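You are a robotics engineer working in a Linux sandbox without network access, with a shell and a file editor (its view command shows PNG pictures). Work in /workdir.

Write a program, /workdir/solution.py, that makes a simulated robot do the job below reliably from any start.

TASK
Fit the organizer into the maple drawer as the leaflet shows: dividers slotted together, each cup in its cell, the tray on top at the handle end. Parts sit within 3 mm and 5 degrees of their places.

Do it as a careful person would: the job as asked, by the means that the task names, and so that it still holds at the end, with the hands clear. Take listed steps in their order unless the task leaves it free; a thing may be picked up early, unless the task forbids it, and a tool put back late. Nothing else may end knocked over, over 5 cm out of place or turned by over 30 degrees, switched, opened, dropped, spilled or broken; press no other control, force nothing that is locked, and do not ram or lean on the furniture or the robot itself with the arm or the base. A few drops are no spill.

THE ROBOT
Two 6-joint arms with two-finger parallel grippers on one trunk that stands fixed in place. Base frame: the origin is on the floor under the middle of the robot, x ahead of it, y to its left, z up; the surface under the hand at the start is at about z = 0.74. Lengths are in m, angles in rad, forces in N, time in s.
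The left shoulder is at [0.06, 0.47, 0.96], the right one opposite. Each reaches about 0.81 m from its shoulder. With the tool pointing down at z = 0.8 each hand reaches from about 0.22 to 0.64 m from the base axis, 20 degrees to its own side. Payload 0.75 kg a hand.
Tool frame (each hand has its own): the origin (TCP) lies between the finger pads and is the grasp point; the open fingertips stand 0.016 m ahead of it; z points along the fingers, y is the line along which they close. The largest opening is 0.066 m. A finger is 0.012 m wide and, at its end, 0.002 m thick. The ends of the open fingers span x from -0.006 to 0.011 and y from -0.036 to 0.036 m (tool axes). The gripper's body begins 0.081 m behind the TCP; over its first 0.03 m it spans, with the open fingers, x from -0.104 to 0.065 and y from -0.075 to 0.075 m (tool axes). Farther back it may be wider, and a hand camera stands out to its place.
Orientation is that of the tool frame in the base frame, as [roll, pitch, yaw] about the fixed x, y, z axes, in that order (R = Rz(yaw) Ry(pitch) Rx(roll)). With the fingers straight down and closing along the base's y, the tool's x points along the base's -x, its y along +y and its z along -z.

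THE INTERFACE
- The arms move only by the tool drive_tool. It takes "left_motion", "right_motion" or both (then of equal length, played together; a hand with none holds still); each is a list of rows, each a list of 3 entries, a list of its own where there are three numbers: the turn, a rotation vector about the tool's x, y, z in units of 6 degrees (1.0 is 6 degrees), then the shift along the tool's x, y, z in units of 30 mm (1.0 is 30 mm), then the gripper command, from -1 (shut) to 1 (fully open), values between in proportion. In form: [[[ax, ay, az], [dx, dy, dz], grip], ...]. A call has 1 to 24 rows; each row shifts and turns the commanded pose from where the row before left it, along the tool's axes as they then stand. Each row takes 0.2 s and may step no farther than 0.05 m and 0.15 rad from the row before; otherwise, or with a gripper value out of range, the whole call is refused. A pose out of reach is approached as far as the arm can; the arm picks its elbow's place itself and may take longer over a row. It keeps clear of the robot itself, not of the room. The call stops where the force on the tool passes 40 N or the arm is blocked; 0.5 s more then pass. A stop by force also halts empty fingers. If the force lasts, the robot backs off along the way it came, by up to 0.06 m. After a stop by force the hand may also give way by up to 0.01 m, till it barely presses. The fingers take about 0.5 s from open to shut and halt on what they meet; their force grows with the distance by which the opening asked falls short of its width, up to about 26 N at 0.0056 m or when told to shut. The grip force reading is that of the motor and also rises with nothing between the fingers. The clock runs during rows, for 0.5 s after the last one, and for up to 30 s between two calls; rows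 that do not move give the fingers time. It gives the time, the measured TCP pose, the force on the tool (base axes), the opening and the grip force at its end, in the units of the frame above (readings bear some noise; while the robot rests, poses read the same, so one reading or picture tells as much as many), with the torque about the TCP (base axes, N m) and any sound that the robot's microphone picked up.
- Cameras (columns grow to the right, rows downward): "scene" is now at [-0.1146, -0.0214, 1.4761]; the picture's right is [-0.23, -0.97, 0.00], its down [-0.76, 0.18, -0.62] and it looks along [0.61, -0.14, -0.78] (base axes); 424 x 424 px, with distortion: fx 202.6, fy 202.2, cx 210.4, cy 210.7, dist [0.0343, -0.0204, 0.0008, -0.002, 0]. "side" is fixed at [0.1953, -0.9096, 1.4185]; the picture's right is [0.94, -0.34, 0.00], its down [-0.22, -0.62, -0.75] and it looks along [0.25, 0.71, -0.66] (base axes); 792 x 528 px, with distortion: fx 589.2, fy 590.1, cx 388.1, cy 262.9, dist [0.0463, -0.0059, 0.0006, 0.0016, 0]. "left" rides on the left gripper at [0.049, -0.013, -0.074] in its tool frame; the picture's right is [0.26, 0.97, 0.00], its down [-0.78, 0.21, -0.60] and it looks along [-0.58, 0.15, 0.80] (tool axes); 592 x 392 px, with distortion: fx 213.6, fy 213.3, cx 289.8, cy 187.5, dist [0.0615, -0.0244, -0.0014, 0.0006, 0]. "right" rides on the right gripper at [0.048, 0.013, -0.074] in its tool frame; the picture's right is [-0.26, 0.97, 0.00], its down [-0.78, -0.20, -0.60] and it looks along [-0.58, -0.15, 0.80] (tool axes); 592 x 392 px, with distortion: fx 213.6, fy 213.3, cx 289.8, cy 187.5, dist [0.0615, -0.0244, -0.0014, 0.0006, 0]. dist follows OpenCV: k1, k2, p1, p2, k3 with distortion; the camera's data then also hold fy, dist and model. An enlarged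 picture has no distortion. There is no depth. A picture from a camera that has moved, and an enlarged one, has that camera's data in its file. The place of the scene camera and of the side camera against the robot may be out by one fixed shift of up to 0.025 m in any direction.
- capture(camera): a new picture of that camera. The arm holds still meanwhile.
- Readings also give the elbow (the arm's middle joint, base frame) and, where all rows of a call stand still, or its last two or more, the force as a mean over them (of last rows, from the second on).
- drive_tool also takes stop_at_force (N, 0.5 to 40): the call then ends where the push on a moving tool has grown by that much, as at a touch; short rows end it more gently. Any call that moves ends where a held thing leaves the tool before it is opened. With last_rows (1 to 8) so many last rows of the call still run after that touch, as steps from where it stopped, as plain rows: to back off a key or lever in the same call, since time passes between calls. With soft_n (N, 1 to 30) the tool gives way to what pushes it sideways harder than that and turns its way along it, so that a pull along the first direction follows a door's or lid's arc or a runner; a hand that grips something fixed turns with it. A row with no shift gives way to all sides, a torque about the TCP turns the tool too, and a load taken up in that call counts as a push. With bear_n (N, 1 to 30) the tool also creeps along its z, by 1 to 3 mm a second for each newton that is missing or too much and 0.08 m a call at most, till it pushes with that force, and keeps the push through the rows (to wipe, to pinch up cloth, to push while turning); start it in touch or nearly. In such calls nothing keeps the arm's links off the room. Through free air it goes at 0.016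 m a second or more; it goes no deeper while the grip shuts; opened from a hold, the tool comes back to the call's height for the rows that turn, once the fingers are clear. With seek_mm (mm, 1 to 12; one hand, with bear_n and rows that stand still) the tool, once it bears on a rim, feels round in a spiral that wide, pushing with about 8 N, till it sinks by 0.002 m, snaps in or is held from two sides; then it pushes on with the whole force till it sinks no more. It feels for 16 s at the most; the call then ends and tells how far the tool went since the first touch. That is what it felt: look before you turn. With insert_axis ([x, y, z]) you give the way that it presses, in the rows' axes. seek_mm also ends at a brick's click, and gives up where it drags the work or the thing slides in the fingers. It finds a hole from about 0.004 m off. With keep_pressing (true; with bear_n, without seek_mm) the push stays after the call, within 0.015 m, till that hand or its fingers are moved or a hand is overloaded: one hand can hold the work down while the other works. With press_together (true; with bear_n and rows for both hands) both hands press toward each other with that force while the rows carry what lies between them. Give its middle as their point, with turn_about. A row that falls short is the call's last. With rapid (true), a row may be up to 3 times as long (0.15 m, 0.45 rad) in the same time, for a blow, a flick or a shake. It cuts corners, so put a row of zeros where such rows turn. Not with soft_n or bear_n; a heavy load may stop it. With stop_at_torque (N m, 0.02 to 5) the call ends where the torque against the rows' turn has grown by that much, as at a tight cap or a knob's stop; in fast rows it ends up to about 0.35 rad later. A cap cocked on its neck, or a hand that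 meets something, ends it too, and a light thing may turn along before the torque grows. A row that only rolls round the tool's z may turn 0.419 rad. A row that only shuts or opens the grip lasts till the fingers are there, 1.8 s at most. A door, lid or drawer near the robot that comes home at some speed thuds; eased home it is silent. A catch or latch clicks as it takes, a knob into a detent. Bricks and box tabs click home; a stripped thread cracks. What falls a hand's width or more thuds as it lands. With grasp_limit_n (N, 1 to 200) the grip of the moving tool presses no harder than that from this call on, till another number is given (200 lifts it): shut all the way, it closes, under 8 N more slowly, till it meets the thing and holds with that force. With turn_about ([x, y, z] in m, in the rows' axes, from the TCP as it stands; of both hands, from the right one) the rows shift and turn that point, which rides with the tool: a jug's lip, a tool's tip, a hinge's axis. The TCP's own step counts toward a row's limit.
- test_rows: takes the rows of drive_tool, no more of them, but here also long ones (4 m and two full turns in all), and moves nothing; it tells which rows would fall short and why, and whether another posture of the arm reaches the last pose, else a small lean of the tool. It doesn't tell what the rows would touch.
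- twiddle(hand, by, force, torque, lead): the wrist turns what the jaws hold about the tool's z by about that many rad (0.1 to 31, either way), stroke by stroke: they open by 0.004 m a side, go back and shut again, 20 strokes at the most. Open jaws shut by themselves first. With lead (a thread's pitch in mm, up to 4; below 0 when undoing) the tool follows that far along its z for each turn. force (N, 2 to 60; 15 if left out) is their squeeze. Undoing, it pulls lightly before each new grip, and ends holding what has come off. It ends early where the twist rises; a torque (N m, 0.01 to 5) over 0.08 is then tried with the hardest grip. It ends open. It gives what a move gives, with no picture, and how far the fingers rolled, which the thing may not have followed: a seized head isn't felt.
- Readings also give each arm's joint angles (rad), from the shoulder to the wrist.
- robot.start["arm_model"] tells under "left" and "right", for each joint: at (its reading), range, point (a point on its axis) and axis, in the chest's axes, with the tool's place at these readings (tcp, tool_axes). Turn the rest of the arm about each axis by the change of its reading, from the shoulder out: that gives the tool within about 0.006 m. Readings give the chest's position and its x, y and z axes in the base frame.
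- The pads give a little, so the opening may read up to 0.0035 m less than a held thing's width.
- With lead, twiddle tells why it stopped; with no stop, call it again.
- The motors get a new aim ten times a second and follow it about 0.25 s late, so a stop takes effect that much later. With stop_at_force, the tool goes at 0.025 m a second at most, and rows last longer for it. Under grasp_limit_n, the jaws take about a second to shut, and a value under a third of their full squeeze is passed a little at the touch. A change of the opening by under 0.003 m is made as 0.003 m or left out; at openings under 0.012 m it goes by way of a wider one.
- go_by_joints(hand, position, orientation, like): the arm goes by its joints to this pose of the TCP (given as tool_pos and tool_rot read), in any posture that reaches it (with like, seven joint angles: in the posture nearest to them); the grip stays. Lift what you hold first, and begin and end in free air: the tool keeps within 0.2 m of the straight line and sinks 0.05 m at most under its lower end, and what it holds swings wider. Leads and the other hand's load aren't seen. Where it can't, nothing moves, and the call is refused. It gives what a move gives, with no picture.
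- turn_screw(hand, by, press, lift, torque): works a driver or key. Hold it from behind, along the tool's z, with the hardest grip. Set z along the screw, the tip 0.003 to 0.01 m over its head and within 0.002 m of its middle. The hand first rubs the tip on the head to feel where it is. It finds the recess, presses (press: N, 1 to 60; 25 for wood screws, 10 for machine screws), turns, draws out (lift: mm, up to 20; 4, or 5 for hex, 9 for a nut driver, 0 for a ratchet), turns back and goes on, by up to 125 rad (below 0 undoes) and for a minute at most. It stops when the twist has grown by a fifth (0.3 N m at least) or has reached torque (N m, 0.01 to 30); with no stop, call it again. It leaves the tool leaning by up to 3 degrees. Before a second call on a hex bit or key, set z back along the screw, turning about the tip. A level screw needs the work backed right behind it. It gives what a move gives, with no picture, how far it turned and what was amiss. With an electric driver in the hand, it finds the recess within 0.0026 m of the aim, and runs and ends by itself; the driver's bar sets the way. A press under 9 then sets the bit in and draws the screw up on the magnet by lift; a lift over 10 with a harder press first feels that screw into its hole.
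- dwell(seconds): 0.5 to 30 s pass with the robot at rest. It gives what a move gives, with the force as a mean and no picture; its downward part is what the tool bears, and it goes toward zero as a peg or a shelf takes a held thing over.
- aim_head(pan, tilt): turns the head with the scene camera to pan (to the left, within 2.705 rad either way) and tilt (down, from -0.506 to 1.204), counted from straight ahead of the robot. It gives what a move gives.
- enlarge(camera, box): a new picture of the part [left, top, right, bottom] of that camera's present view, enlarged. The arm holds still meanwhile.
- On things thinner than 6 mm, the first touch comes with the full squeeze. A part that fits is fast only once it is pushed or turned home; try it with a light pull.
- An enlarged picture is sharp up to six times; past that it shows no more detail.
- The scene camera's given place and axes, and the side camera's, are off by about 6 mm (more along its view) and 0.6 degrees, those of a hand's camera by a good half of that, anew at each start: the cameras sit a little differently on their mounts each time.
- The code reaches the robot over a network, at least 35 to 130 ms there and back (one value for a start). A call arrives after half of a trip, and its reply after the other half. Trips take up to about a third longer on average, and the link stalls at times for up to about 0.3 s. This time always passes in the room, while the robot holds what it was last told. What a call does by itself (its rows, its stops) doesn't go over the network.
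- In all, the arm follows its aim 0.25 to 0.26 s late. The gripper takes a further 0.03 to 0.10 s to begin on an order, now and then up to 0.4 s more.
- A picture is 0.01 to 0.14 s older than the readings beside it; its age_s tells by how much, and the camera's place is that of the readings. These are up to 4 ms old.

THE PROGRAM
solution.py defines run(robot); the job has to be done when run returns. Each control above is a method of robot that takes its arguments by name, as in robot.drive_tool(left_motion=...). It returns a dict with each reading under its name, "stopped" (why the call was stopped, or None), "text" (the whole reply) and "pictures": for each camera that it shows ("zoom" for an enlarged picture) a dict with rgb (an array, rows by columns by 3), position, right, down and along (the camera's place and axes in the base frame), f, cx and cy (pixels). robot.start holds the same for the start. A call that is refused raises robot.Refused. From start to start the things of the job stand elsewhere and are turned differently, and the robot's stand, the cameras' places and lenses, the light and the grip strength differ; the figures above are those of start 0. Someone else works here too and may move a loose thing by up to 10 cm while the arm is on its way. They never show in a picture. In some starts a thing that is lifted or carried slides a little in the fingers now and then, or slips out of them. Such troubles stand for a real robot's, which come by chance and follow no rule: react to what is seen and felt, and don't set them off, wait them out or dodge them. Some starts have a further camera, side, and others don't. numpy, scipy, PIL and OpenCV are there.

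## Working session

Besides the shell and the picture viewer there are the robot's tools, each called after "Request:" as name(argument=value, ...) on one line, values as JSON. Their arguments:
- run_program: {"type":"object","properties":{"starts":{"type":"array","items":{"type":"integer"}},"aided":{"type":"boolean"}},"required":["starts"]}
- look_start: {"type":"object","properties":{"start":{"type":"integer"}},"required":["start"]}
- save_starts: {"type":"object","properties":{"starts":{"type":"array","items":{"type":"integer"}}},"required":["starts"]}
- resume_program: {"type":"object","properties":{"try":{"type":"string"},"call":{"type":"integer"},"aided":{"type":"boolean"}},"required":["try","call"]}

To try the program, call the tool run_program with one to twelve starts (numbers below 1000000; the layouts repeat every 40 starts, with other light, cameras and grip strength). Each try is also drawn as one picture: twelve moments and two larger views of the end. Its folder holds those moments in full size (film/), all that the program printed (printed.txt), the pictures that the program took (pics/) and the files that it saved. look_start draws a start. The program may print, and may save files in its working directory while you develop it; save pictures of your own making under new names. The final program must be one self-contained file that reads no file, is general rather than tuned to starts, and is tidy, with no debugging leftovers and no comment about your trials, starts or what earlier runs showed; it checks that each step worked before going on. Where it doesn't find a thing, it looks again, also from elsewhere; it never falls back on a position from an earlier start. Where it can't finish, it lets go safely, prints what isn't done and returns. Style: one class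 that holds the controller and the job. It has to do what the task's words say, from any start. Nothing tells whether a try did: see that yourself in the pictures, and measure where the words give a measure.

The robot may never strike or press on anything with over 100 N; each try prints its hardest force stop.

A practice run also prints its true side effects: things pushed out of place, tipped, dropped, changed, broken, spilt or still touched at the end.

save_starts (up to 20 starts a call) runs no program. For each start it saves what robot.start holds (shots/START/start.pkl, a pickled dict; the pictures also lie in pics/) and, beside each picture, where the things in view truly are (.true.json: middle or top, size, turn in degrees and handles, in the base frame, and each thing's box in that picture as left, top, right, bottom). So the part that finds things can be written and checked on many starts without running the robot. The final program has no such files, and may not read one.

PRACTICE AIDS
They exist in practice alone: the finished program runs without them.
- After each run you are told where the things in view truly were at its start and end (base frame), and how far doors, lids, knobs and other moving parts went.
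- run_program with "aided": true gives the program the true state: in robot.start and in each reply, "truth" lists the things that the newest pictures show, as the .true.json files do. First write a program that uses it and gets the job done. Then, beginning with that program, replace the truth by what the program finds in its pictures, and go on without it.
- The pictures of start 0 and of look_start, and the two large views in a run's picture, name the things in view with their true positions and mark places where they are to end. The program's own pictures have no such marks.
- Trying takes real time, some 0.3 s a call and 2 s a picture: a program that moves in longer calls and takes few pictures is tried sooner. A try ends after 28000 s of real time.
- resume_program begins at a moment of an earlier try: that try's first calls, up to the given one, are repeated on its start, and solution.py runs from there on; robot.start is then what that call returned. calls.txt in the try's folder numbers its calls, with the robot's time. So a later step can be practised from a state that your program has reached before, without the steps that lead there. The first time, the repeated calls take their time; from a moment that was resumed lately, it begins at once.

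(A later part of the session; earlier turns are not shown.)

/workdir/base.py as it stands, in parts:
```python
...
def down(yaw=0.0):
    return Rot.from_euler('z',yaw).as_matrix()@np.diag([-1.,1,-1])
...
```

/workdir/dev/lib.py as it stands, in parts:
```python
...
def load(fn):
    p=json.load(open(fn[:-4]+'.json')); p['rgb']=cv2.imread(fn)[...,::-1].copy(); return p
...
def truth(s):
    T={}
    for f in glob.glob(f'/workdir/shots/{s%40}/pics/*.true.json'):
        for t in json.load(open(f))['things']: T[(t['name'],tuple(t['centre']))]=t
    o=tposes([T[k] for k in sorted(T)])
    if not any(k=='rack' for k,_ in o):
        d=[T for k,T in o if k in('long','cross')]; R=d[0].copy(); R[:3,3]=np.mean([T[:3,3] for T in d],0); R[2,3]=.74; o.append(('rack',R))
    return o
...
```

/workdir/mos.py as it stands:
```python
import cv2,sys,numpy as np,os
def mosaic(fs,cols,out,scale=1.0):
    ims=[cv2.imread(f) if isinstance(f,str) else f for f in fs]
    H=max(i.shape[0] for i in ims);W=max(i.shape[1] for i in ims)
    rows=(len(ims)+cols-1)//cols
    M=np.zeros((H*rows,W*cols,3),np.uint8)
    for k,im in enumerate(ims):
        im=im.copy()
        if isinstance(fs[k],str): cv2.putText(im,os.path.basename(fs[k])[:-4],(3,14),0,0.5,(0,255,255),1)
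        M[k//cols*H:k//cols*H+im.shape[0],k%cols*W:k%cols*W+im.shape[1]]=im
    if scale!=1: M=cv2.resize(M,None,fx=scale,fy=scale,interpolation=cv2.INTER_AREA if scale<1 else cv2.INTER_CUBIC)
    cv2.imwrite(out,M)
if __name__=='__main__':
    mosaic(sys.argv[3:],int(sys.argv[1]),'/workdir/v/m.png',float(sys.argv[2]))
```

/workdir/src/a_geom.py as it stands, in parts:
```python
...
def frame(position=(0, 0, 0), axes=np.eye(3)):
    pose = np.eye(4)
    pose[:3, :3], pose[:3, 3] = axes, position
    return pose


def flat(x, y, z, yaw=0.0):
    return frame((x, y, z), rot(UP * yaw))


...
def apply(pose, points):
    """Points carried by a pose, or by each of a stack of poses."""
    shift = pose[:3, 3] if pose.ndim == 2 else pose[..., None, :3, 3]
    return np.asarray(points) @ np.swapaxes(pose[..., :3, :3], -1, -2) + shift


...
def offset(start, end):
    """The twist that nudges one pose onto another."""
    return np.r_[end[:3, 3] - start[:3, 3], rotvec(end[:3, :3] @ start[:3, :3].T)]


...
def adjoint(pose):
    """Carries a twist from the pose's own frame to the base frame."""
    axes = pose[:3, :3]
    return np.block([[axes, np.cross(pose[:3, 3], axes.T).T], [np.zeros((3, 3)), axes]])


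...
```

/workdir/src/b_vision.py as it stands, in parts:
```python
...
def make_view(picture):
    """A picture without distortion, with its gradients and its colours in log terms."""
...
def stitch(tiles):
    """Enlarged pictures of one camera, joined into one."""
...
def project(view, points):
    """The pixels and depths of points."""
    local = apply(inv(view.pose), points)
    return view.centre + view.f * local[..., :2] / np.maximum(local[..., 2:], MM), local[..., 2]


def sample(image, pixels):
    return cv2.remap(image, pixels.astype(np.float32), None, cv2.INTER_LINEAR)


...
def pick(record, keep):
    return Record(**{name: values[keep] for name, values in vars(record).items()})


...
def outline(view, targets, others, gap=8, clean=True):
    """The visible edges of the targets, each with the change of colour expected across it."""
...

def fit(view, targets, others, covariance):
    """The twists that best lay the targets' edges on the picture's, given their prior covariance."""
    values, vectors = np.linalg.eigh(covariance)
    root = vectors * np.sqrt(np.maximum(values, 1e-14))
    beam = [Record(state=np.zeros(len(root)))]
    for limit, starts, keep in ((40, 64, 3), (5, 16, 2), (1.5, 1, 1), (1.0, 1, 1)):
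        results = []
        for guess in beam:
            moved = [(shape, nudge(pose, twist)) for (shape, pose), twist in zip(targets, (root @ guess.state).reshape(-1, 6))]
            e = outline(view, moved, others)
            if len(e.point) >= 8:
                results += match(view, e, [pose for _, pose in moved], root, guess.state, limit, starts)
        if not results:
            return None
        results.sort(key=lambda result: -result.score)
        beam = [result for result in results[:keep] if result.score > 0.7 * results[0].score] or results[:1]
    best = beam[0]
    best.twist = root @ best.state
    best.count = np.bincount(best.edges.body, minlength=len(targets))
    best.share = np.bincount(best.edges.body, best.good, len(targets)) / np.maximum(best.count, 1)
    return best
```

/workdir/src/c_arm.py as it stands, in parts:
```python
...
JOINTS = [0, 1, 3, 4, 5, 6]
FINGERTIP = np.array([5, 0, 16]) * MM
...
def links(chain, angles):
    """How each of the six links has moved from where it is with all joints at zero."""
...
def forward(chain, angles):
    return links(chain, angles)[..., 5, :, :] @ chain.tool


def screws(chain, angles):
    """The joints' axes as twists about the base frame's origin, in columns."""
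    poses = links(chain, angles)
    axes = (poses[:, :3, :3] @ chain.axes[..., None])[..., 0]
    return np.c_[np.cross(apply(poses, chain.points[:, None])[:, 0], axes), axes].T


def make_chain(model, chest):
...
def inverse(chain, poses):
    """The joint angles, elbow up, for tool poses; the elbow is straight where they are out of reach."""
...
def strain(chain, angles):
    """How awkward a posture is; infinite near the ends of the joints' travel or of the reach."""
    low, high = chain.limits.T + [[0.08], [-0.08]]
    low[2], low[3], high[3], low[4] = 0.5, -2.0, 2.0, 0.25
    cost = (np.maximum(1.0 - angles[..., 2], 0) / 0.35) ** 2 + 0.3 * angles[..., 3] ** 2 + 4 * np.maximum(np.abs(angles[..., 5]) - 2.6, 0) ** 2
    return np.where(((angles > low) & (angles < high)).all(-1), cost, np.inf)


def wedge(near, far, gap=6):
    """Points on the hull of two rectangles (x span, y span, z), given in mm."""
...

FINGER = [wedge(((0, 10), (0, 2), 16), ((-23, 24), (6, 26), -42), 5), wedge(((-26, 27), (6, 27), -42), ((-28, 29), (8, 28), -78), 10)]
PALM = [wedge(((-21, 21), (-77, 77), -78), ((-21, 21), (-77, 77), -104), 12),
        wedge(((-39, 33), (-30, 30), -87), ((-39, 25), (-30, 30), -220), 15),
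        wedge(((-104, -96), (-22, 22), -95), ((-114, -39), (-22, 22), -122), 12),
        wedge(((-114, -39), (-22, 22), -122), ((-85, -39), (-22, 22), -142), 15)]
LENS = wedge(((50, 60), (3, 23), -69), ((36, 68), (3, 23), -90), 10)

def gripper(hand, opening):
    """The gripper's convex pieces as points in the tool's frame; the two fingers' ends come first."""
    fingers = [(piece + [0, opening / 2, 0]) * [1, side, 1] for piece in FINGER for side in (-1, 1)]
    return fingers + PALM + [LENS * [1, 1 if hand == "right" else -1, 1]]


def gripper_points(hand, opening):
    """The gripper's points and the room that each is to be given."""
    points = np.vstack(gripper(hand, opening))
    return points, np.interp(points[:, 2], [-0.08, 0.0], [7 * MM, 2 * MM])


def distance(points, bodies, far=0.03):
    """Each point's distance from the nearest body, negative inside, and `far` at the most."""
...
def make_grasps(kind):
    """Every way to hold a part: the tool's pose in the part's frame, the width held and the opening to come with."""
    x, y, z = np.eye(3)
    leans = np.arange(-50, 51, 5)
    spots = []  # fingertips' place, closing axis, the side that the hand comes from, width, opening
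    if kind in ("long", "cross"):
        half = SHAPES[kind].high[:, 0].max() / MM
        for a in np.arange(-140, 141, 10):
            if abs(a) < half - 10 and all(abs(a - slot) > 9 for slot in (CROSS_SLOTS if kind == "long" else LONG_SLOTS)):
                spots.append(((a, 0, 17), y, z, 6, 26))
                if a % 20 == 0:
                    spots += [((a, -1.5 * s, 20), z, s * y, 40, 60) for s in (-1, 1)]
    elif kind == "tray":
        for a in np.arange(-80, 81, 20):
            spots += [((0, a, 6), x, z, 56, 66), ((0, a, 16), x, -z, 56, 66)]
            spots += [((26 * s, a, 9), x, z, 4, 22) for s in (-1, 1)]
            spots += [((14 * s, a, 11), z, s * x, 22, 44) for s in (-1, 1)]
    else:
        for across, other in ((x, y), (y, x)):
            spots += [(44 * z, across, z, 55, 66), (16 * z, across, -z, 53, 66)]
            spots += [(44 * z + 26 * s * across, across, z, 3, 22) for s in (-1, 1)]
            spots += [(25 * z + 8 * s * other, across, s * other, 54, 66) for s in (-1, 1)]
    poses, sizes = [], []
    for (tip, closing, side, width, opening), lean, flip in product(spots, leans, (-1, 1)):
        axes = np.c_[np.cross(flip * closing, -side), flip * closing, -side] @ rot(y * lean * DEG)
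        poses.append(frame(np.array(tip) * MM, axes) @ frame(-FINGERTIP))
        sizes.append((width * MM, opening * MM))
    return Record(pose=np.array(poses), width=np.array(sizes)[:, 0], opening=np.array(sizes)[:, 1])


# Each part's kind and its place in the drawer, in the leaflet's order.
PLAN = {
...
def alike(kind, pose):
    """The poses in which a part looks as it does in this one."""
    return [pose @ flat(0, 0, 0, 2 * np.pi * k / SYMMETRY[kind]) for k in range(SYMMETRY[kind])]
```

View /workdir/v/m.png

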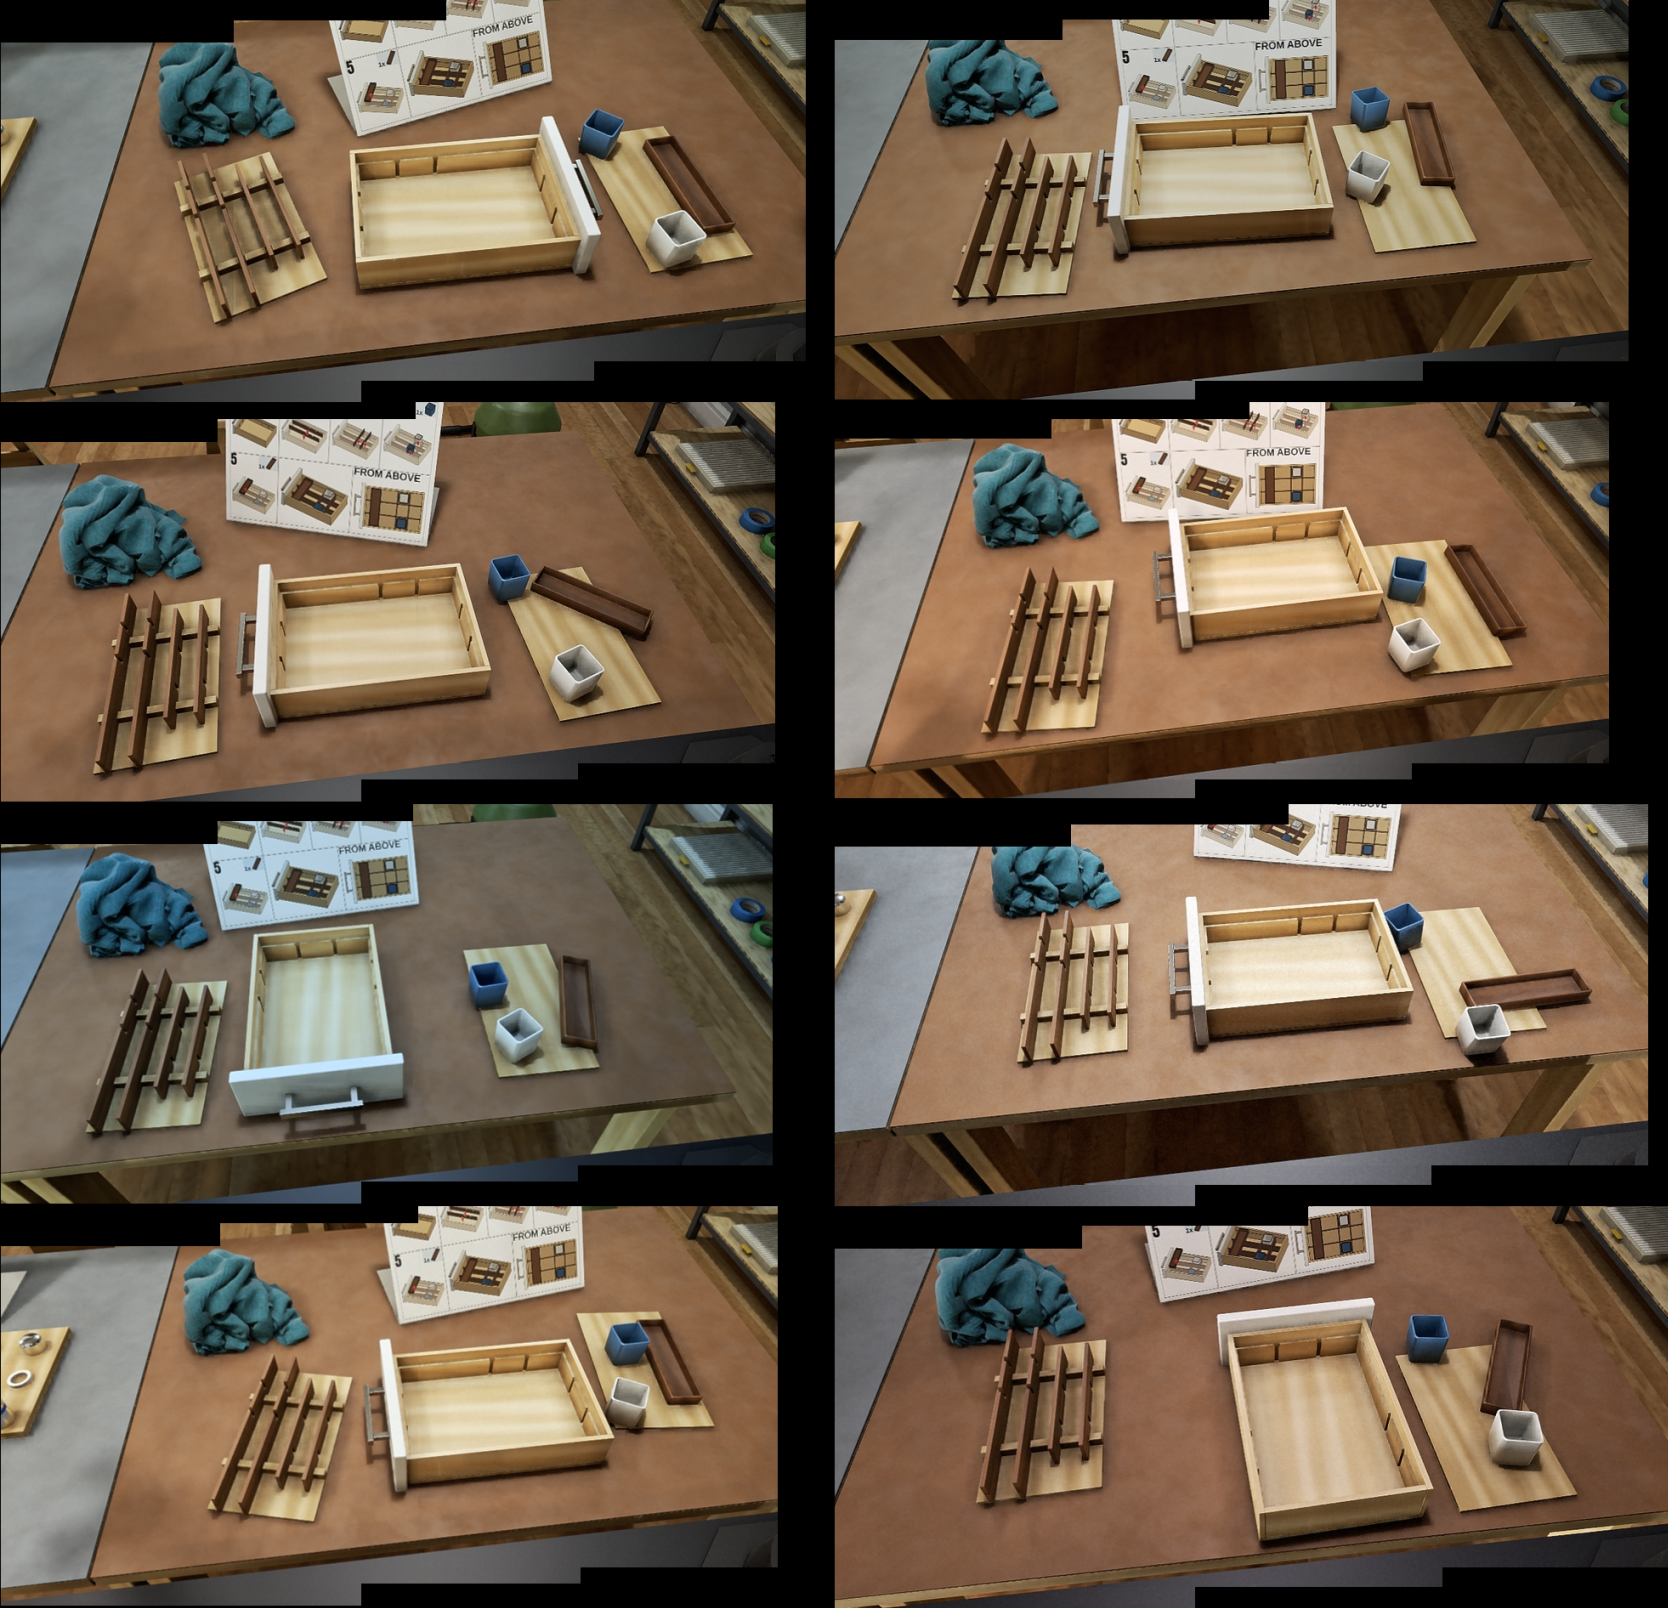

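```bash
cd /workdir && cat > src/b_wsearch.py <<'E'


def overhead(picture, grid=3 * MM):
    """The work area as a camera at the same place would see it, looking straight down."""
    eye, axes = np.array(picture["position"]), np.array([[0, -1, 0], [-1, 0, 0], [0, 0, -1.0]])
    (near, far), (right, left) = np.array(WORK_AREA) + [-0.3, 0.4]
    f, centre = (eye[2] - TABLE_Z) / grid, np.array([left - eye[1], far - eye[0]]) / grid
    lens, ideal = (np.array([[f, 0, x], [0, f, y], [0, 0, 1]])
                   for f, x, y in ((picture["f"], picture["cx"], picture["cy"]), (f, *centre)))
    warp = ideal @ axes @ np.array([picture["right"], picture["down"], picture["along"]]).T @ np.linalg.inv(lens)
    rgb = cv2.warpPerspective(cv2.GaussianBlur(picture["rgb"], (0, 0), 0.8), warp,
                              (int((left - right) / grid), int((far - near) / grid)))
    view = make_view(dict(rgb=rgb, f=f, cx=centre[0], cy=centre[1], position=eye, right=axes[0], down=axes[1], along=axes[2]))
    pixels = np.dstack(np.indices(rgb.shape[:2])[::-1])
    steps = [1.5 * np.array([np.cos(turn), np.sin(turn)]) for turn in np.arange(16) * np.pi / 8]
    changes = np.array([sample(view.look, pixels + step) - sample(view.look, pixels - step) for step in steps]) / LOOK_SPREAD
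    changes *= cv2.erode(rgb.max(2), np.ones((7, 7)))[..., None] > 0
    view.changes = (changes / np.sqrt((changes ** 2).sum(3, keepdims=True) + 0.15)).astype(np.float32)
    return view


def scan(view, group, area, turns, reach=30):
    """The likeliest level poses, within an area, of a group of bodies that stand together."""
    windows = np.lib.stride_tricks.sliding_window_view(view.changes, (2 * reach + 1,) * 2, (1, 2))
    height = np.mean([apply(pose, shape.corners)[:, 2].max() for shape, pose in group])
    grid = (view.pose[2, 3] - TABLE_Z - 0.7 * height) / view.f
    span = 2 * reach * grid
    cells = [(low + high + span * np.arange(1 - count, count, 2)) / 2 for low, high in area for count in [np.ceil((high - low) / span)]]
    found = []
    for x, y, yaws in product(*cells, np.array_split(turns, max(int(np.ptp(turns) / 0.35), 1))):
        middle = flat(x, y, TABLE_Z, yaws.mean())
        e = outline(view, [(shape, middle @ pose) for shape, pose in group], [], 3, clean=False)
        e = pick(e, slice(None, None, len(e.point) // 150 + 1))
        change = e.change / LOOK_SPREAD
        change = (change / np.sqrt((change ** 2).sum(1, keepdims=True) + 0.25)).astype(np.float32)
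        for yaw in yaws:
            u, v = np.round(project(view, apply(flat(x, y, TABLE_Z, yaw) @ inv(middle), e.point))[0].T).astype(int) - reach
            way = np.round((np.arctan2(*e.normal.T[::-1]) - yaw + yaws.mean()) * 8 / np.pi).astype(int) % 16
            score = np.tensordot(change, windows[way, v.clip(0, windows.shape[1] - 1), u.clip(0, windows.shape[2] - 1)], 2)
            row, column = np.unravel_index(score.argmax(), score.shape)
            found.append((score.max() / len(change), flat(x - (row - reach) * grid, y - (column - reach) * grid, TABLE_Z, yaw)))
    best = []
    for score, pose in sorted(found, key=lambda entry: -entry[0])[:60]:
        if all(np.abs(offset(pose, other) / [0.02, 0.02, 1, 1, 1, 0.3]).max() > 1 for _, other in best):
            best.append((score, pose))
    return best
E
cd dev && cat > t14.py <<'E'
from lib import *
RACKED=[('cross',flat(0,-.063,.006)),('cross',flat(0,-.021,.006)),('long',flat(0,.021,.006)),('long',flat(0,.063,.006))]
for s in (0,2,4,13,14,19,28,37):
    d=f'/workdir/runs/010_start{s}/pics/'
    p=stitch([load(d+f'00{k}_zoom.png') for k in (7,8,9)])
    t0=time.time(); o=overhead(p); tr=dict(truth(s)); print('start',s,round(time.time()-t0,2))
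    for k,area,step in (('drawer',((.3,.7),(-.35,.2)),3),('rack',((.3,.7),(0,.5)),3),('white',WORK_AREA,10),('blue',WORK_AREA,10),('tray',WORK_AREA,4)):
        t0=time.time()
        g=[(SHAPES[k],np.eye(4))]+([(SHAPES[a],T) for a,T in RACKED] if k=='rack' else [])
        b=scan(o,g,area,np.arange(0,360/SYMMETRY[k],step)*DEG)
        def err(T):
            e=min((offset(A,T) for A in alike(k,tr[k])),key=lambda e:abs(e[5])); return f"({e[0]*1e3:.0f},{e[1]*1e3:.0f},{e[5]/DEG:.0f})"
        print('  ',k,round(time.time()-t0,1),' '.join(f"{sc:.2f}{err(T)}" for sc,T in b[:4]))
E
python t14.py
```

```text
start 0 0.99
   drawer 9.2 0.64(24,7,0) 0.48(24,4,180) 0.30(-30,55,90) 0.30(24,113,180)
   rack 7.0 0.48(21,11,-1) 0.41(30,-27,179) 0.40(18,14,179) 0.35(-60,-15,-178)
   white 0.5 0.70(272,33,36) 0.65(272,33,16) 0.63(272,35,-34) 0.60(272,33,-14)
   blue 0.4 0.86(32,-1,3) 0.80(32,-1,33) 0.79(35,-1,-17) 0.77(32,-1,43)
   tray 2.7 0.67(27,-1,2) 0.51(30,798,14) 0.47(75,680,14) 0.46(80,2,-2)
start 2 0.76
   drawer 6.8 0.51(-7,-1,-1) 0.41(-7,-4,179) 0.30(-58,-55,89) 0.29(-7,-50,179)
   rack 7.6 0.69(-8,-4,1) 0.59(-5,-4,-179) 0.48(82,-7,1) 0.47(76,-7,-179)
   white 0.7 0.70(179,-62,-41) 0.63(176,-59,29) 0.63(182,-65,-21) 0.62(173,-65,9)
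   blue 0.7 0.84(4,-11,-2) 0.78(1,-11,18) 0.73(-2,-11,38) 0.72(1,-8,-22)
   tray 2.8 0.69(-7,-10,-2) 0.59(-69,762,2) 0.56(-127,765,2) 0.52(-168,316,-86)
start 4 0.73
   drawer 6.6 0.57(-11,15,-0) 0.45(-13,15,180) 0.31(-8,-28,180) 0.30(-65,-39,90)
   rack 6.1 0.67(-16,12,2) 0.58(-16,12,179) 0.49(24,15,179) 0.48(-19,52,-178)
   white 0.4 0.67(207,62,-10) 0.66(207,62,-30) 0.64(207,62,10) 0.61(204,67,40)
   blue 0.4 0.85(-6,11,1) 0.85(-6,11,-19) 0.82(-6,14,21) 0.77(-6,16,-39)
   tray 2.5 0.82(-13,12,0) 0.56(-33,-14,0) 0.49(-133,788,-44) 0.49(-25,796,-48)
start 13 0.72
   drawer 7.5 0.55(-7,-1,-1) 0.39(-7,18,179) 0.26(-59,64,-91) 0.26(20,-1,-1)
   rack 8.6 0.74(-14,-5,2) 0.59(-54,-2,-178) 0.58(-14,-5,-178) 0.56(-49,-2,2)
   white 0.7 0.60(139,-47,-44) 0.55(142,-50,-24) 0.54(142,-47,26) 0.52(139,-47,6)
   blue 0.7 0.88(1,-9,3) 0.81(1,-6,-17) 0.77(-2,-6,23) 0.76(1,-9,-37)
   tray 4.0 0.75(-3,-6,0) 0.54(-27,290,88) 0.54(-12,807,-8) 0.51(35,804,-8)
start 14 0.89
   drawer 8.4 0.64(-24,19,-1) 0.43(-21,19,179) 0.31(27,70,-91) 0.27(-106,21,-1)
   rack 7.5 0.76(-20,18,-1) 0.59(-20,18,179) 0.54(-80,18,-1) 0.51(-77,18,179)
   white 0.8 0.62(97,43,-26) 0.62(97,38,-6) 0.59(105,43,44) 0.54(99,38,24)
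   blue 0.6 0.84(-21,20,-5) 0.80(-13,20,-25) 0.80(-21,15,15) 0.74(-21,20,35)
   tray 4.0 0.55(-88,796,15) 0.55(-67,793,11) 0.55(30,790,15) 0.50(-26,12,-5)
start 19 0.87
   drawer 8.1 0.60(18,-20,-0) 0.36(18,-20,180) 0.30(-33,-69,90) 0.25(-33,43,-90)
   rack 7.5 0.55(20,-26,179) 0.48(20,-23,-1) 0.41(-20,-23,179) 0.40(20,-67,179)
   white 0.7 0.54(268,32,-11) 0.53(271,29,29) 0.53(265,29,-31) 0.52(271,29,9)
   blue 0.6 0.74(19,-22,45) 0.73(22,-25,-25) 0.71(27,-25,15) 0.68(27,-28,-15)
   tray 3.6 0.70(18,-20,2) 0.57(12,282,-2) 0.56(21,-20,-6) 0.55(12,247,-2)
start 28 0.88
   drawer 6.9 0.62(18,-34,-0) 0.46(18,-12,180) 0.39(18,-45,180) 0.29(-55,-34,-0)
   rack 5.8 0.78(14,-37,-1) 0.62(11,-34,179) 0.52(-52,-19,-1) 0.50(-43,-19,179)
   white 0.4 0.64(166,-107,31) 0.63(166,-104,-39) 0.62(166,-104,21) 0.57(166,-104,-19)
   blue 0.5 0.82(25,-44,-11) 0.81(25,-44,-1) 0.80(28,-47,19) 0.73(25,-47,39)
   tray 3.8 0.68(21,-46,0) 0.56(-58,630,-8) 0.51(-11,706,-12) 0.50(-96,729,-12)
start 37 0.95
   drawer 9.1 0.47(40,-4,-3) 0.38(37,-7,-180) 0.30(89,-51,-93) 0.29(-36,-7,-0)
   rack 8.5 0.59(33,1,-179) 0.50(33,1,-2) 0.49(79,4,-179) 0.43(100,1,1)
   white 0.8 0.74(259,45,2) 0.71(262,42,12) 0.68(259,45,-18) 0.67(259,45,42)
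   blue 0.8 0.89(44,-19,-2) 0.83(47,-22,8) 0.82(44,-22,-22) 0.80(47,-22,38)
   tray 4.1 0.55(55,784,29) 0.55(-10,781,29) 0.50(43,-30,1) 0.45(187,787,29)
```

```bash
cd /workdir && for f in runs/006_start10/pics/*zoom.json runs/007_start10/pics/*zoom.json; do python - "$f" <<'E'
import sys,json,cv2
p=json.load(open(sys.argv[1])); im=cv2.imread(sys.argv[1][:-5]+'.png'); print(sys.argv[1][-28:],im.shape,p['f'],p['cx'],p['cy'])
E
done | head -30; cat runs/007_start10/pics/$(ls runs/007_start10/pics | grep left.json | tail -1); ls runs/007_start10/pics | grep png | tr '\n' ' '; python - <<'E'
import pickle
s=pickle.load(open('/workdir/shots/0/start.pkl','rb'))
print({k:v for k,v in s['pictures']['left'].items() if k!='rgb'}); print(s['arm_model']['left']['range']); print([k for k in s])
E
```

```text
6_start10/pics/005_zoom.json (524, 792, 3) 2815.0 325.2 719.6
6_start10/pics/006_zoom.json (524, 792, 3) 2812.5 81.5 671.7
6_start10/pics/007_zoom.json (524, 792, 3) 2809.9 509.7 552.7
6_start10/pics/008_zoom.json (524, 792, 3) 2809.9 -1.2 451.6
6_start10/pics/009_zoom.json (524, 792, 3) 2809.9 533.5 136.3
6_start10/pics/010_zoom.json (524, 792, 3) 2812.5 200.4 64.8
6_start10/pics/011_zoom.json (524, 792, 3) 2833.1 660.4 -485.4
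6_start10/pics/012_zoom.json (524, 792, 3) 2835.7 169.4 -586.9
6_start10/pics/013_zoom.json (524, 792, 3) 2820.1 15.8 922.0
6_start10/pics/014_zoom.json (524, 792, 3) 2825.3 146.2 1065.6
6_start10/pics/015_zoom.json (524, 792, 3) 2815.0 825.5 701.9
7_start10/pics/014_zoom.json (524, 792, 3) 1870.0 424.3 -170.1
7_start10/pics/019_zoom.json (393, 592, 3) 425.7 276.4 268.1
7_start10/pics/020_zoom.json (424, 424, 3) 807.6 205.4 145.7
7_start10/pics/021_zoom.json (524, 792, 3) 1548.1 325.1 431.4
{"position": [0.375, 0.1297, 0.9677], "right": [0.8069, 0.5906, 0.0087], "down": [0.466, -0.6454, 0.6052], "along": [0.3631, -0.4843, -0.796], "f": 213.6, "cx": 289.8, "cy": 187.5, "fy": 213.3, "dist": [0.0615, -0.0244, -0.0014, 0.0006, 0], "model": "radial", "age_s": 0.021}000_left.png 000_right.png 000_scene.png 000_side.png 004_left.png 006_left.png 008_left.png 010_left.png 013_left.png 014_zoom.png 016_left.png 018_left.png 019_zoom.png 020_zoom.png 021_zoom.png 025_left.png 028_left.png 031_left.png 035_left.png 038_left.png 041_left.png 045_left.png 048_left.png 051_left.png 054_left.png {'position': array([0.2983, 0.0525, 1.0469]), 'right': array([-0.2523,  0.9674,  0.0224]), 'down': array([0.785 , 0.1911, 0.5892]), 'along': array([ 0.5658,  0.1663, -0.8076]), 'f': 213.6, 'cx': 289.8, 'cy': 187.5, 'fy': 213.3, 'dist': array([ 0.0615, -0.0244, -0.0014,  0.0006,  0.    ]), 'model': 'radial', 'age_s': 0.028}
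[[-3.05433, 3.05433], [-1.81514, 1.22173], [0.0, 0.0], [0.03491, 3.10669], [-3.05433, 3.05433], [-1.8326, 2.19911], [-3.05433, 3.05433]]
['stopped', 'text', 'time_s', 'left_tool_pos', 'left_tool_rot', 'left_contact_force', 'left_torque', 'left_grip_width', 'left_gripper_force', 'left_joint angles', 'left_elbow', 'right_tool_pos', 'right_tool_rot', 'right_contact_force', 'right_torque', 'right_grip_width', 'right_gripper_force', 'right_joint angles', 'right_elbow', 'chest position', 'chest axes', 'head pan, tilt', 'pictures', 'arm_model']
```

```bash
cd /workdir && python mos.py 3 0.9 $(ls runs/007_start10/pics/*left.png | tail -6) && cat e3.py | head -60
```

```text
def run(robot):
    b=B(robot)
    try: job(b,robot)
    finally: b.save()
def job(b,robot):
    T={}
    for t in robot.start['truth']: T.setdefault(t['name'],[]).append(t)
    sc=robot.start['pictures']['scene']; sd=robot.start['pictures']['side']
    b.go('right',[0.30,-0.55,1.05],down(0))
    d=T['maple drawer case'][0]; dy=np.radians(d['yaw']); Rd=Rot.from_euler('z',dy).as_matrix(); cd=np.array(d['centre'])+Rd@[0.0275,0,-0.05]
    L=sorted(T['long divider'],key=lambda t:t['centre'][1])[0]; c=np.array(L['centre']); y=np.radians(L['yaw'])
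    b.grip['left']=-0.1
    b.go('left',c+[0,0,0.16],down(y)); b.cap('left')
    b.go('left',c+[0,0,0.06],down(y)); b.cap('left')
    b.go('left',c+[0,0,0.018],down(y),step=0.01); b.cap('left')
    b.jaw('left',0); b.cap('left')
    b.go('left',c+[0,0,0.16],down(y)); b.cap('left')
    b.zoomat('side',sd,c+[0,0,0.19],200,133)
    b.go('left',cd+Rd@[0,0.035,0.16],down(dy)); b.cap('left')
    b.go('left',cd+Rd@[0,0.035,0.125],down(dy)); b.cap('left')
    b.zoom('left',[200,50,400,250])
    b.zoomat('scene',sc,cd+[0,0,0.07],110)
    b.zoomat('side',sd,cd+[0,0,0.12],240,160)
    # joint tests
    k=b.kin['left']; q0=k.ik(b.cmd['left'],b.q('left'))
    b.go('left',cd+Rd@[0,0.035,0.16],down(dy)); q0=k.ik(b.cmd['left'],b.q('left'))
    seq=np.r_[np.arange(1,6),np.arange(4,-6,-1),np.arange(-4,1)]
    for i,a in enumerate(seq):
        Tq=k.fk(q0+a*0.005*np.array([1,1,1,1,1,1]))
        b.go('left',Tq[:3,3],Tq[:3,:3],quiet=True,tag='jt')
        print(a*5,np.round((k.ik(TT(*b.pose('left')),q0)-q0)*1000,1),np.round((b.q('left')-q0)*1000),b.last['left_contact_force'],b.last['left_torque'])
        if i%2==0: b.cap('left','jt')
```

View /workdir/v/m.png

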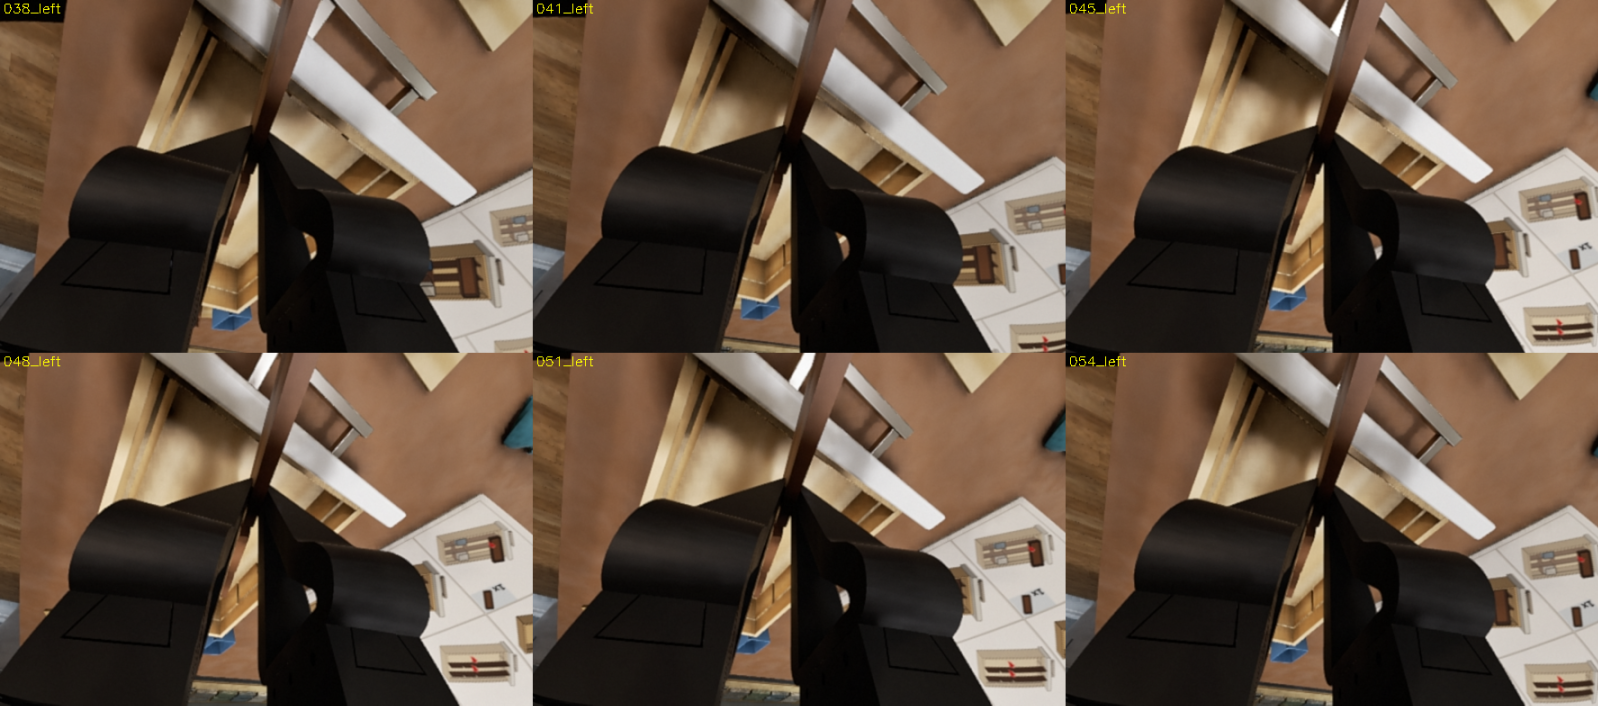

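```bash
cd /workdir && python - <<'E'
import re
s=open('src/c_arm.py').read()
s=s.replace('''FINGER = [wedge(((0, 10), (0, 2), 16), ((-23, 24), (6, 26), -42), 5), wedge(((-26, 27), (6, 27), -42), ((-28, 29), (8, 28), -78), 10)]
PALM = [wedge(((-21, 21), (-77, 77), -78), ((-21, 21), (-77, 77), -104), 12),
        wedge(((-39, 33), (-30, 30), -87), ((-39, 25), (-30, 30), -220), 15),
        wedge(((-104, -96), (-22, 22), -95), ((-114, -39), (-22, 22), -122), 12),
        wedge(((-114, -39), (-22, 22), -122), ((-85, -39), (-22, 22), -142), 15)]
LENS = wedge(((50, 60), (3, 23), -69), ((36, 68), (3, 23), -90), 10)''','''FINGER = [wedge(((0, 10), (0, 2), 16), ((-11, 17), (3, 14), -13), 7),
          wedge(((-11, 17), (3, 14), -13), ((-23, 24), (6, 26), -42), 11),
          wedge(((-26, 27), (6, 27), -42), ((-28, 29), (8, 28), -78), 15)]
PALM = [wedge(((-21, 21), (-77, 77), -78), ((-21, 21), (-77, 77), -104), 16),
        wedge(((-39, 33), (-30, 30), -87), ((-39, 25), (-30, 30), -220), 25),
        wedge(((-104, -96), (-22, 22), -95), ((-114, -39), (-22, 22), -122), 20),
        wedge(((-114, -39), (-22, 22), -122), ((-85, -39), (-22, 22), -142), 25)]
LENS = wedge(((50, 60), (3, 23), -69), ((36, 68), (3, 23), -90), 15)''')
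s=s.replace('''    """The gripper's convex pieces as points in the tool's frame; the two fingers' ends come first."""''','''    """The gripper's convex pieces as points in the tool's frame."""''')
s=s.replace('''[7 * MM, 2 * MM])
''','''[8 * MM, 2 * MM])


def limbs(chain, angles):
    """Points along the middle of the upper arm and the forearm."""
    poses = links(chain, angles)
    shoulder, elbow, wrist = (apply(poses[..., k, :, :], chain.points[k:k + 1]) for k in (1, 2, 4))
    share = np.linspace(0, 1, 8)[:, None]
    return np.concatenate([shoulder + share * (elbow - shoulder), elbow + share * (wrist - elbow)], -2)


def pointing(position, target, roll=0.0):
    """The tool's pose with its fingers toward a target."""
    way = np.subtract(target, position)
    axis = np.cross(-UP, way)
    lean = axis / np.linalg.norm(axis) * np.arctan2(np.linalg.norm(axis), -way[2])
    return frame(position, rot(lean) @ np.diag([-1.0, 1, -1]) @ rot(UP * roll))
''')
s=s.replace("spots += [((0, a, 6), x, z, 56, 66), ((0, a, 16), x, -z, 56, 66)]","spots += [((0, a, 9), x, z, 56, 66), ((0, a, 13), x, -z, 56, 66)]")
s=s.replace("spots += [((26 * s, a, 9), x, z, 4, 22) for s in (-1, 1)]","spots += [((26 * s, a, 11), x, z, 4, 22) for s in (-1, 1)]")
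old=s[s.index("    poses, sizes = [], []"):s.index("# Each part's kind")]
new='''    found = []
    for (tip, closing, side, width, opening), flip in product(spots, (-1, 1)):
        axes = np.c_[np.cross(flip * closing, -side), flip * closing, -side] @ rot(np.outer(leans * DEG, y))
        poses = np.array([frame(np.array(tip) * MM, turned) for turned in axes]) @ frame(-FINGERTIP)
        free = distance(apply(poses, gripper_points("left", opening * MM)[0]), [(SHAPES[kind], np.eye(4))], 2 * MM).min(1) > MM
        lever = np.hypot(*tip[:2]) * SHAPES[kind].corners.max() / 0.008
        cost = (leans / 40) ** 2 + (lever * MM) ** 2 + 0.5 * (width < 5) + 3 * (side[2] < 0.5)
        found += [(pose, width * MM, opening * MM, own) for pose, own in zip(poses[free], cost[free])]
    return Record(**dict(zip(("pose", "width", "opening", "cost"), map(np.array, zip(*found)))))


'''
s=s.replace(old,new)
s=s.replace("the width held and the opening to come with.","the width held, the opening to come with, a cost.")
open('src/c_arm.py','w').write(s)
s=open('src/b_vision.py').read()
s=s.replace("def fit(view, targets, others, covariance):","def fit(view, targets, others, covariance, reach=40):")
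s=s.replace("((40, 64, 3), (5, 16, 2), (1.5, 1, 1), (1.0, 1, 1))","((reach, 64, 3), (min(reach, 5), 16, 2), (1.5, 1, 1), (1.0, 1, 1))")
open('src/b_vision.py','w').write(s)
E
cd dev && cat > t15.py <<'E'
from lib import *
st=pickle.load(open('/workdir/shots/0/start.pkl','rb'))
ch={h:make_chain(st['arm_model'][h],np.array(st['chest position'])) for h in HANDS}
print([len(p) for p in gripper('left',.02)])
for k in('long','cross','white','tray'):
    t0=time.time(); g=make_grasps(k); print(k,len(g.pose),time.time()-t0,np.percentile(g.cost,[0,25,50,100]))
for h,p in (('left',(0.34,0.32,1.10)),('right',(0.34,-0.46,1.10))):
    for roll in (-1.5,-.75,0,.75,1.5):
        q=inverse(ch[h],pointing(p,(.5,-.08,.76),roll)); print(h,roll,q,strain(ch[h],q))
# tour selection
rng=np.random.default_rng(0)
def H(c,q,M):
    T=forward(c,q); return np.c_[screws(c,q),adjoint(T@M)],T
for h in HANDS:
    c=ch[h]; pic=st['pictures'][h]; q=np.array(st[h+'_joint angles'])[JOINTS]
    M=inv(forward(c,q))@make_view(pic).pose
    s=1 if h=='left' else -1
    cands=[]
    while len(cands)<400:
        p=np.array([rng.uniform(.3,.52),-.08+s*rng.uniform(-.02,.32),rng.uniform(.96,1.06)]); tg=np.array([.5,-.08,.76])+np.r_[rng.normal(size=2)*.05,0]
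        T=pointing(p,tg,rng.uniform(-2.2,2.2)); q=inverse(c,T)
        if strain(c,q)<1.2 and T[2,2]<-.6: cands.append(q)
    work=[inverse(c,pointing((x,y*s,.82),(x+.02,y*s-.02*s,.6),r)) for x in(.42,.54) for y in (.1,.3) for r in(-.8,.8)]
    D=adjoint(flat(.5,-.08,.76))
    def rows(q):
        J,T=H(c,q,M); A=adjoint(inv(T@M)); return A@np.c_[J,-D]/np.array([.6e-3]*3+[4e-3]*3)[:,None]
    Rs=[rows(q) for q in cands]; I=[r.T@r for r in Rs]
    P0=np.diag(1/np.square([.03,.025,.035,.06,.05,.04]+[.0025]*3+[.004]*3+[.02,.02,.0005,.001,.001,.03]))
    rest=inverse(c,pointing((0.34,0.32 if s>0 else -.46,1.10),(.5,-.08,.76),0)); r=rows(rest); P0=P0+r.T@r/4
    def err(idx):
        P=np.linalg.inv(P0+sum(I[i] for i in idx)); return np.sqrt(np.diag(P))[6:9],np.sqrt(np.trace(P[6:9,6:9])+.05*np.trace(P[:6,:6]))
    for n in (2,3,4,6):
        idx=list(range(n))
        for it in range(3):
            for k in range(n): idx[k]=min(range(400),key=lambda i:err(idx[:k]+[i]+idx[k+1:])[1])
        print(h,n,err(idx)[0]*1e3,err(idx)[1]*1e3)
        if n==4:
            for i in idx: print('   ',cands[i],forward(c,cands[i])[:3,3],forward(c,cands[i])[:3,2])
E
python t15.py
```

```text
[92, 92, 78, 78, 54, 54, 114, 92, 82, 42, 34]
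long 2015 0.14351248741149902 [ 0.     2.57   4.576 11.779]
cross 1162 0.07480216026306152 [0.    1.067 2.634 5.634]
white 440 0.034027814865112305 [0.    0.766 3.019 4.566]
tray 2148 0.16101670265197754 [0.    1.271 3.008 5.656]
left -1.5 [ 0.02  -0.448  2.127  0.893  1.191  1.286] 0.23932593965009435
left -0.75 [ 0.02  -0.448  2.127  0.893  1.191  0.536] 0.2391478837349409
left 0 [ 0.02  -0.448  2.127  0.892  1.192 -0.213] 0.23879080695203136
left 0.75 [ 0.02  -0.447  2.126  0.892  1.191 -0.963] 0.2384464386603724
left 1.5 [ 0.02  -0.447  2.126  0.891  1.191 -1.713] 0.23829912688694097
right -1.5 [-0.54  -0.331  2.021  0.869  1.602 -2.082] 0.22661068628204067
right -0.75 [-0.539 -0.33   2.021  0.869  1.603 -1.331] 0.22656976847378416
right 0 [-0.539 -0.33   2.021  0.869  1.603 -0.581] 0.2267373801662773
right 0.75 [-0.54  -0.33   2.021  0.87   1.603  0.168] 0.22702361215845013
right 1.5 [-0.54  -0.33   2.021  0.87   1.603  0.918] 0.22727500365124567
left 2 [0.684 0.567 1.031] 4.5495230351821005
left 3 [0.506 0.611 0.603] 4.257553834344783
left 4 [0.389 0.417 0.558] 4.129924398942381
    [ 1.326  0.656  1.008 -0.808  1.257 -2.729] [ 0.333 -0.058  0.997] [ 0.727 -0.073 -0.683]
    [ 0.372 -0.369  2.233  0.935  0.819  1.67 ] [0.334 0.237 1.052] [ 0.278 -0.739 -0.613]
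    [ 1.177  0.024  2.094 -1.173  0.512  0.681] [0.317 0.087 0.979] [ 0.665 -0.423 -0.615]
    [0.31  0.612 0.844 0.739 1.708 0.012] [0.504 0.188 1.057] [-0.252 -0.619 -0.743]
left 6 [0.339 0.33  0.432] 4.047350831039214
right 2 [0.691 0.752 0.932] 4.621036751578198
right 3 [0.479 0.533 0.53 ] 4.402243792106044
right 4 [0.383 0.406 0.476] 4.299200450025606
    [0.612 0.761 0.692 0.29  1.803 1.419] [ 0.457 -0.123  0.981] [-0.257  0.159 -0.953]
    [ 1.23  -0.025  2.163 -1.193  0.721  2.578] [ 0.311 -0.129  0.979] [ 0.747  0.268 -0.609]
    [-0.27  -0.244  2.13   0.918  1.408 -2.179] [ 0.356 -0.39   1.049] [ 0.178  0.765 -0.619]
    [ 1.296  0.362  1.613 -0.88   1.187 -0.314] [ 0.322 -0.066  0.964] [ 0.718 -0.085 -0.691]
right 6 [0.324 0.307 0.393] 4.2426787015407275
```

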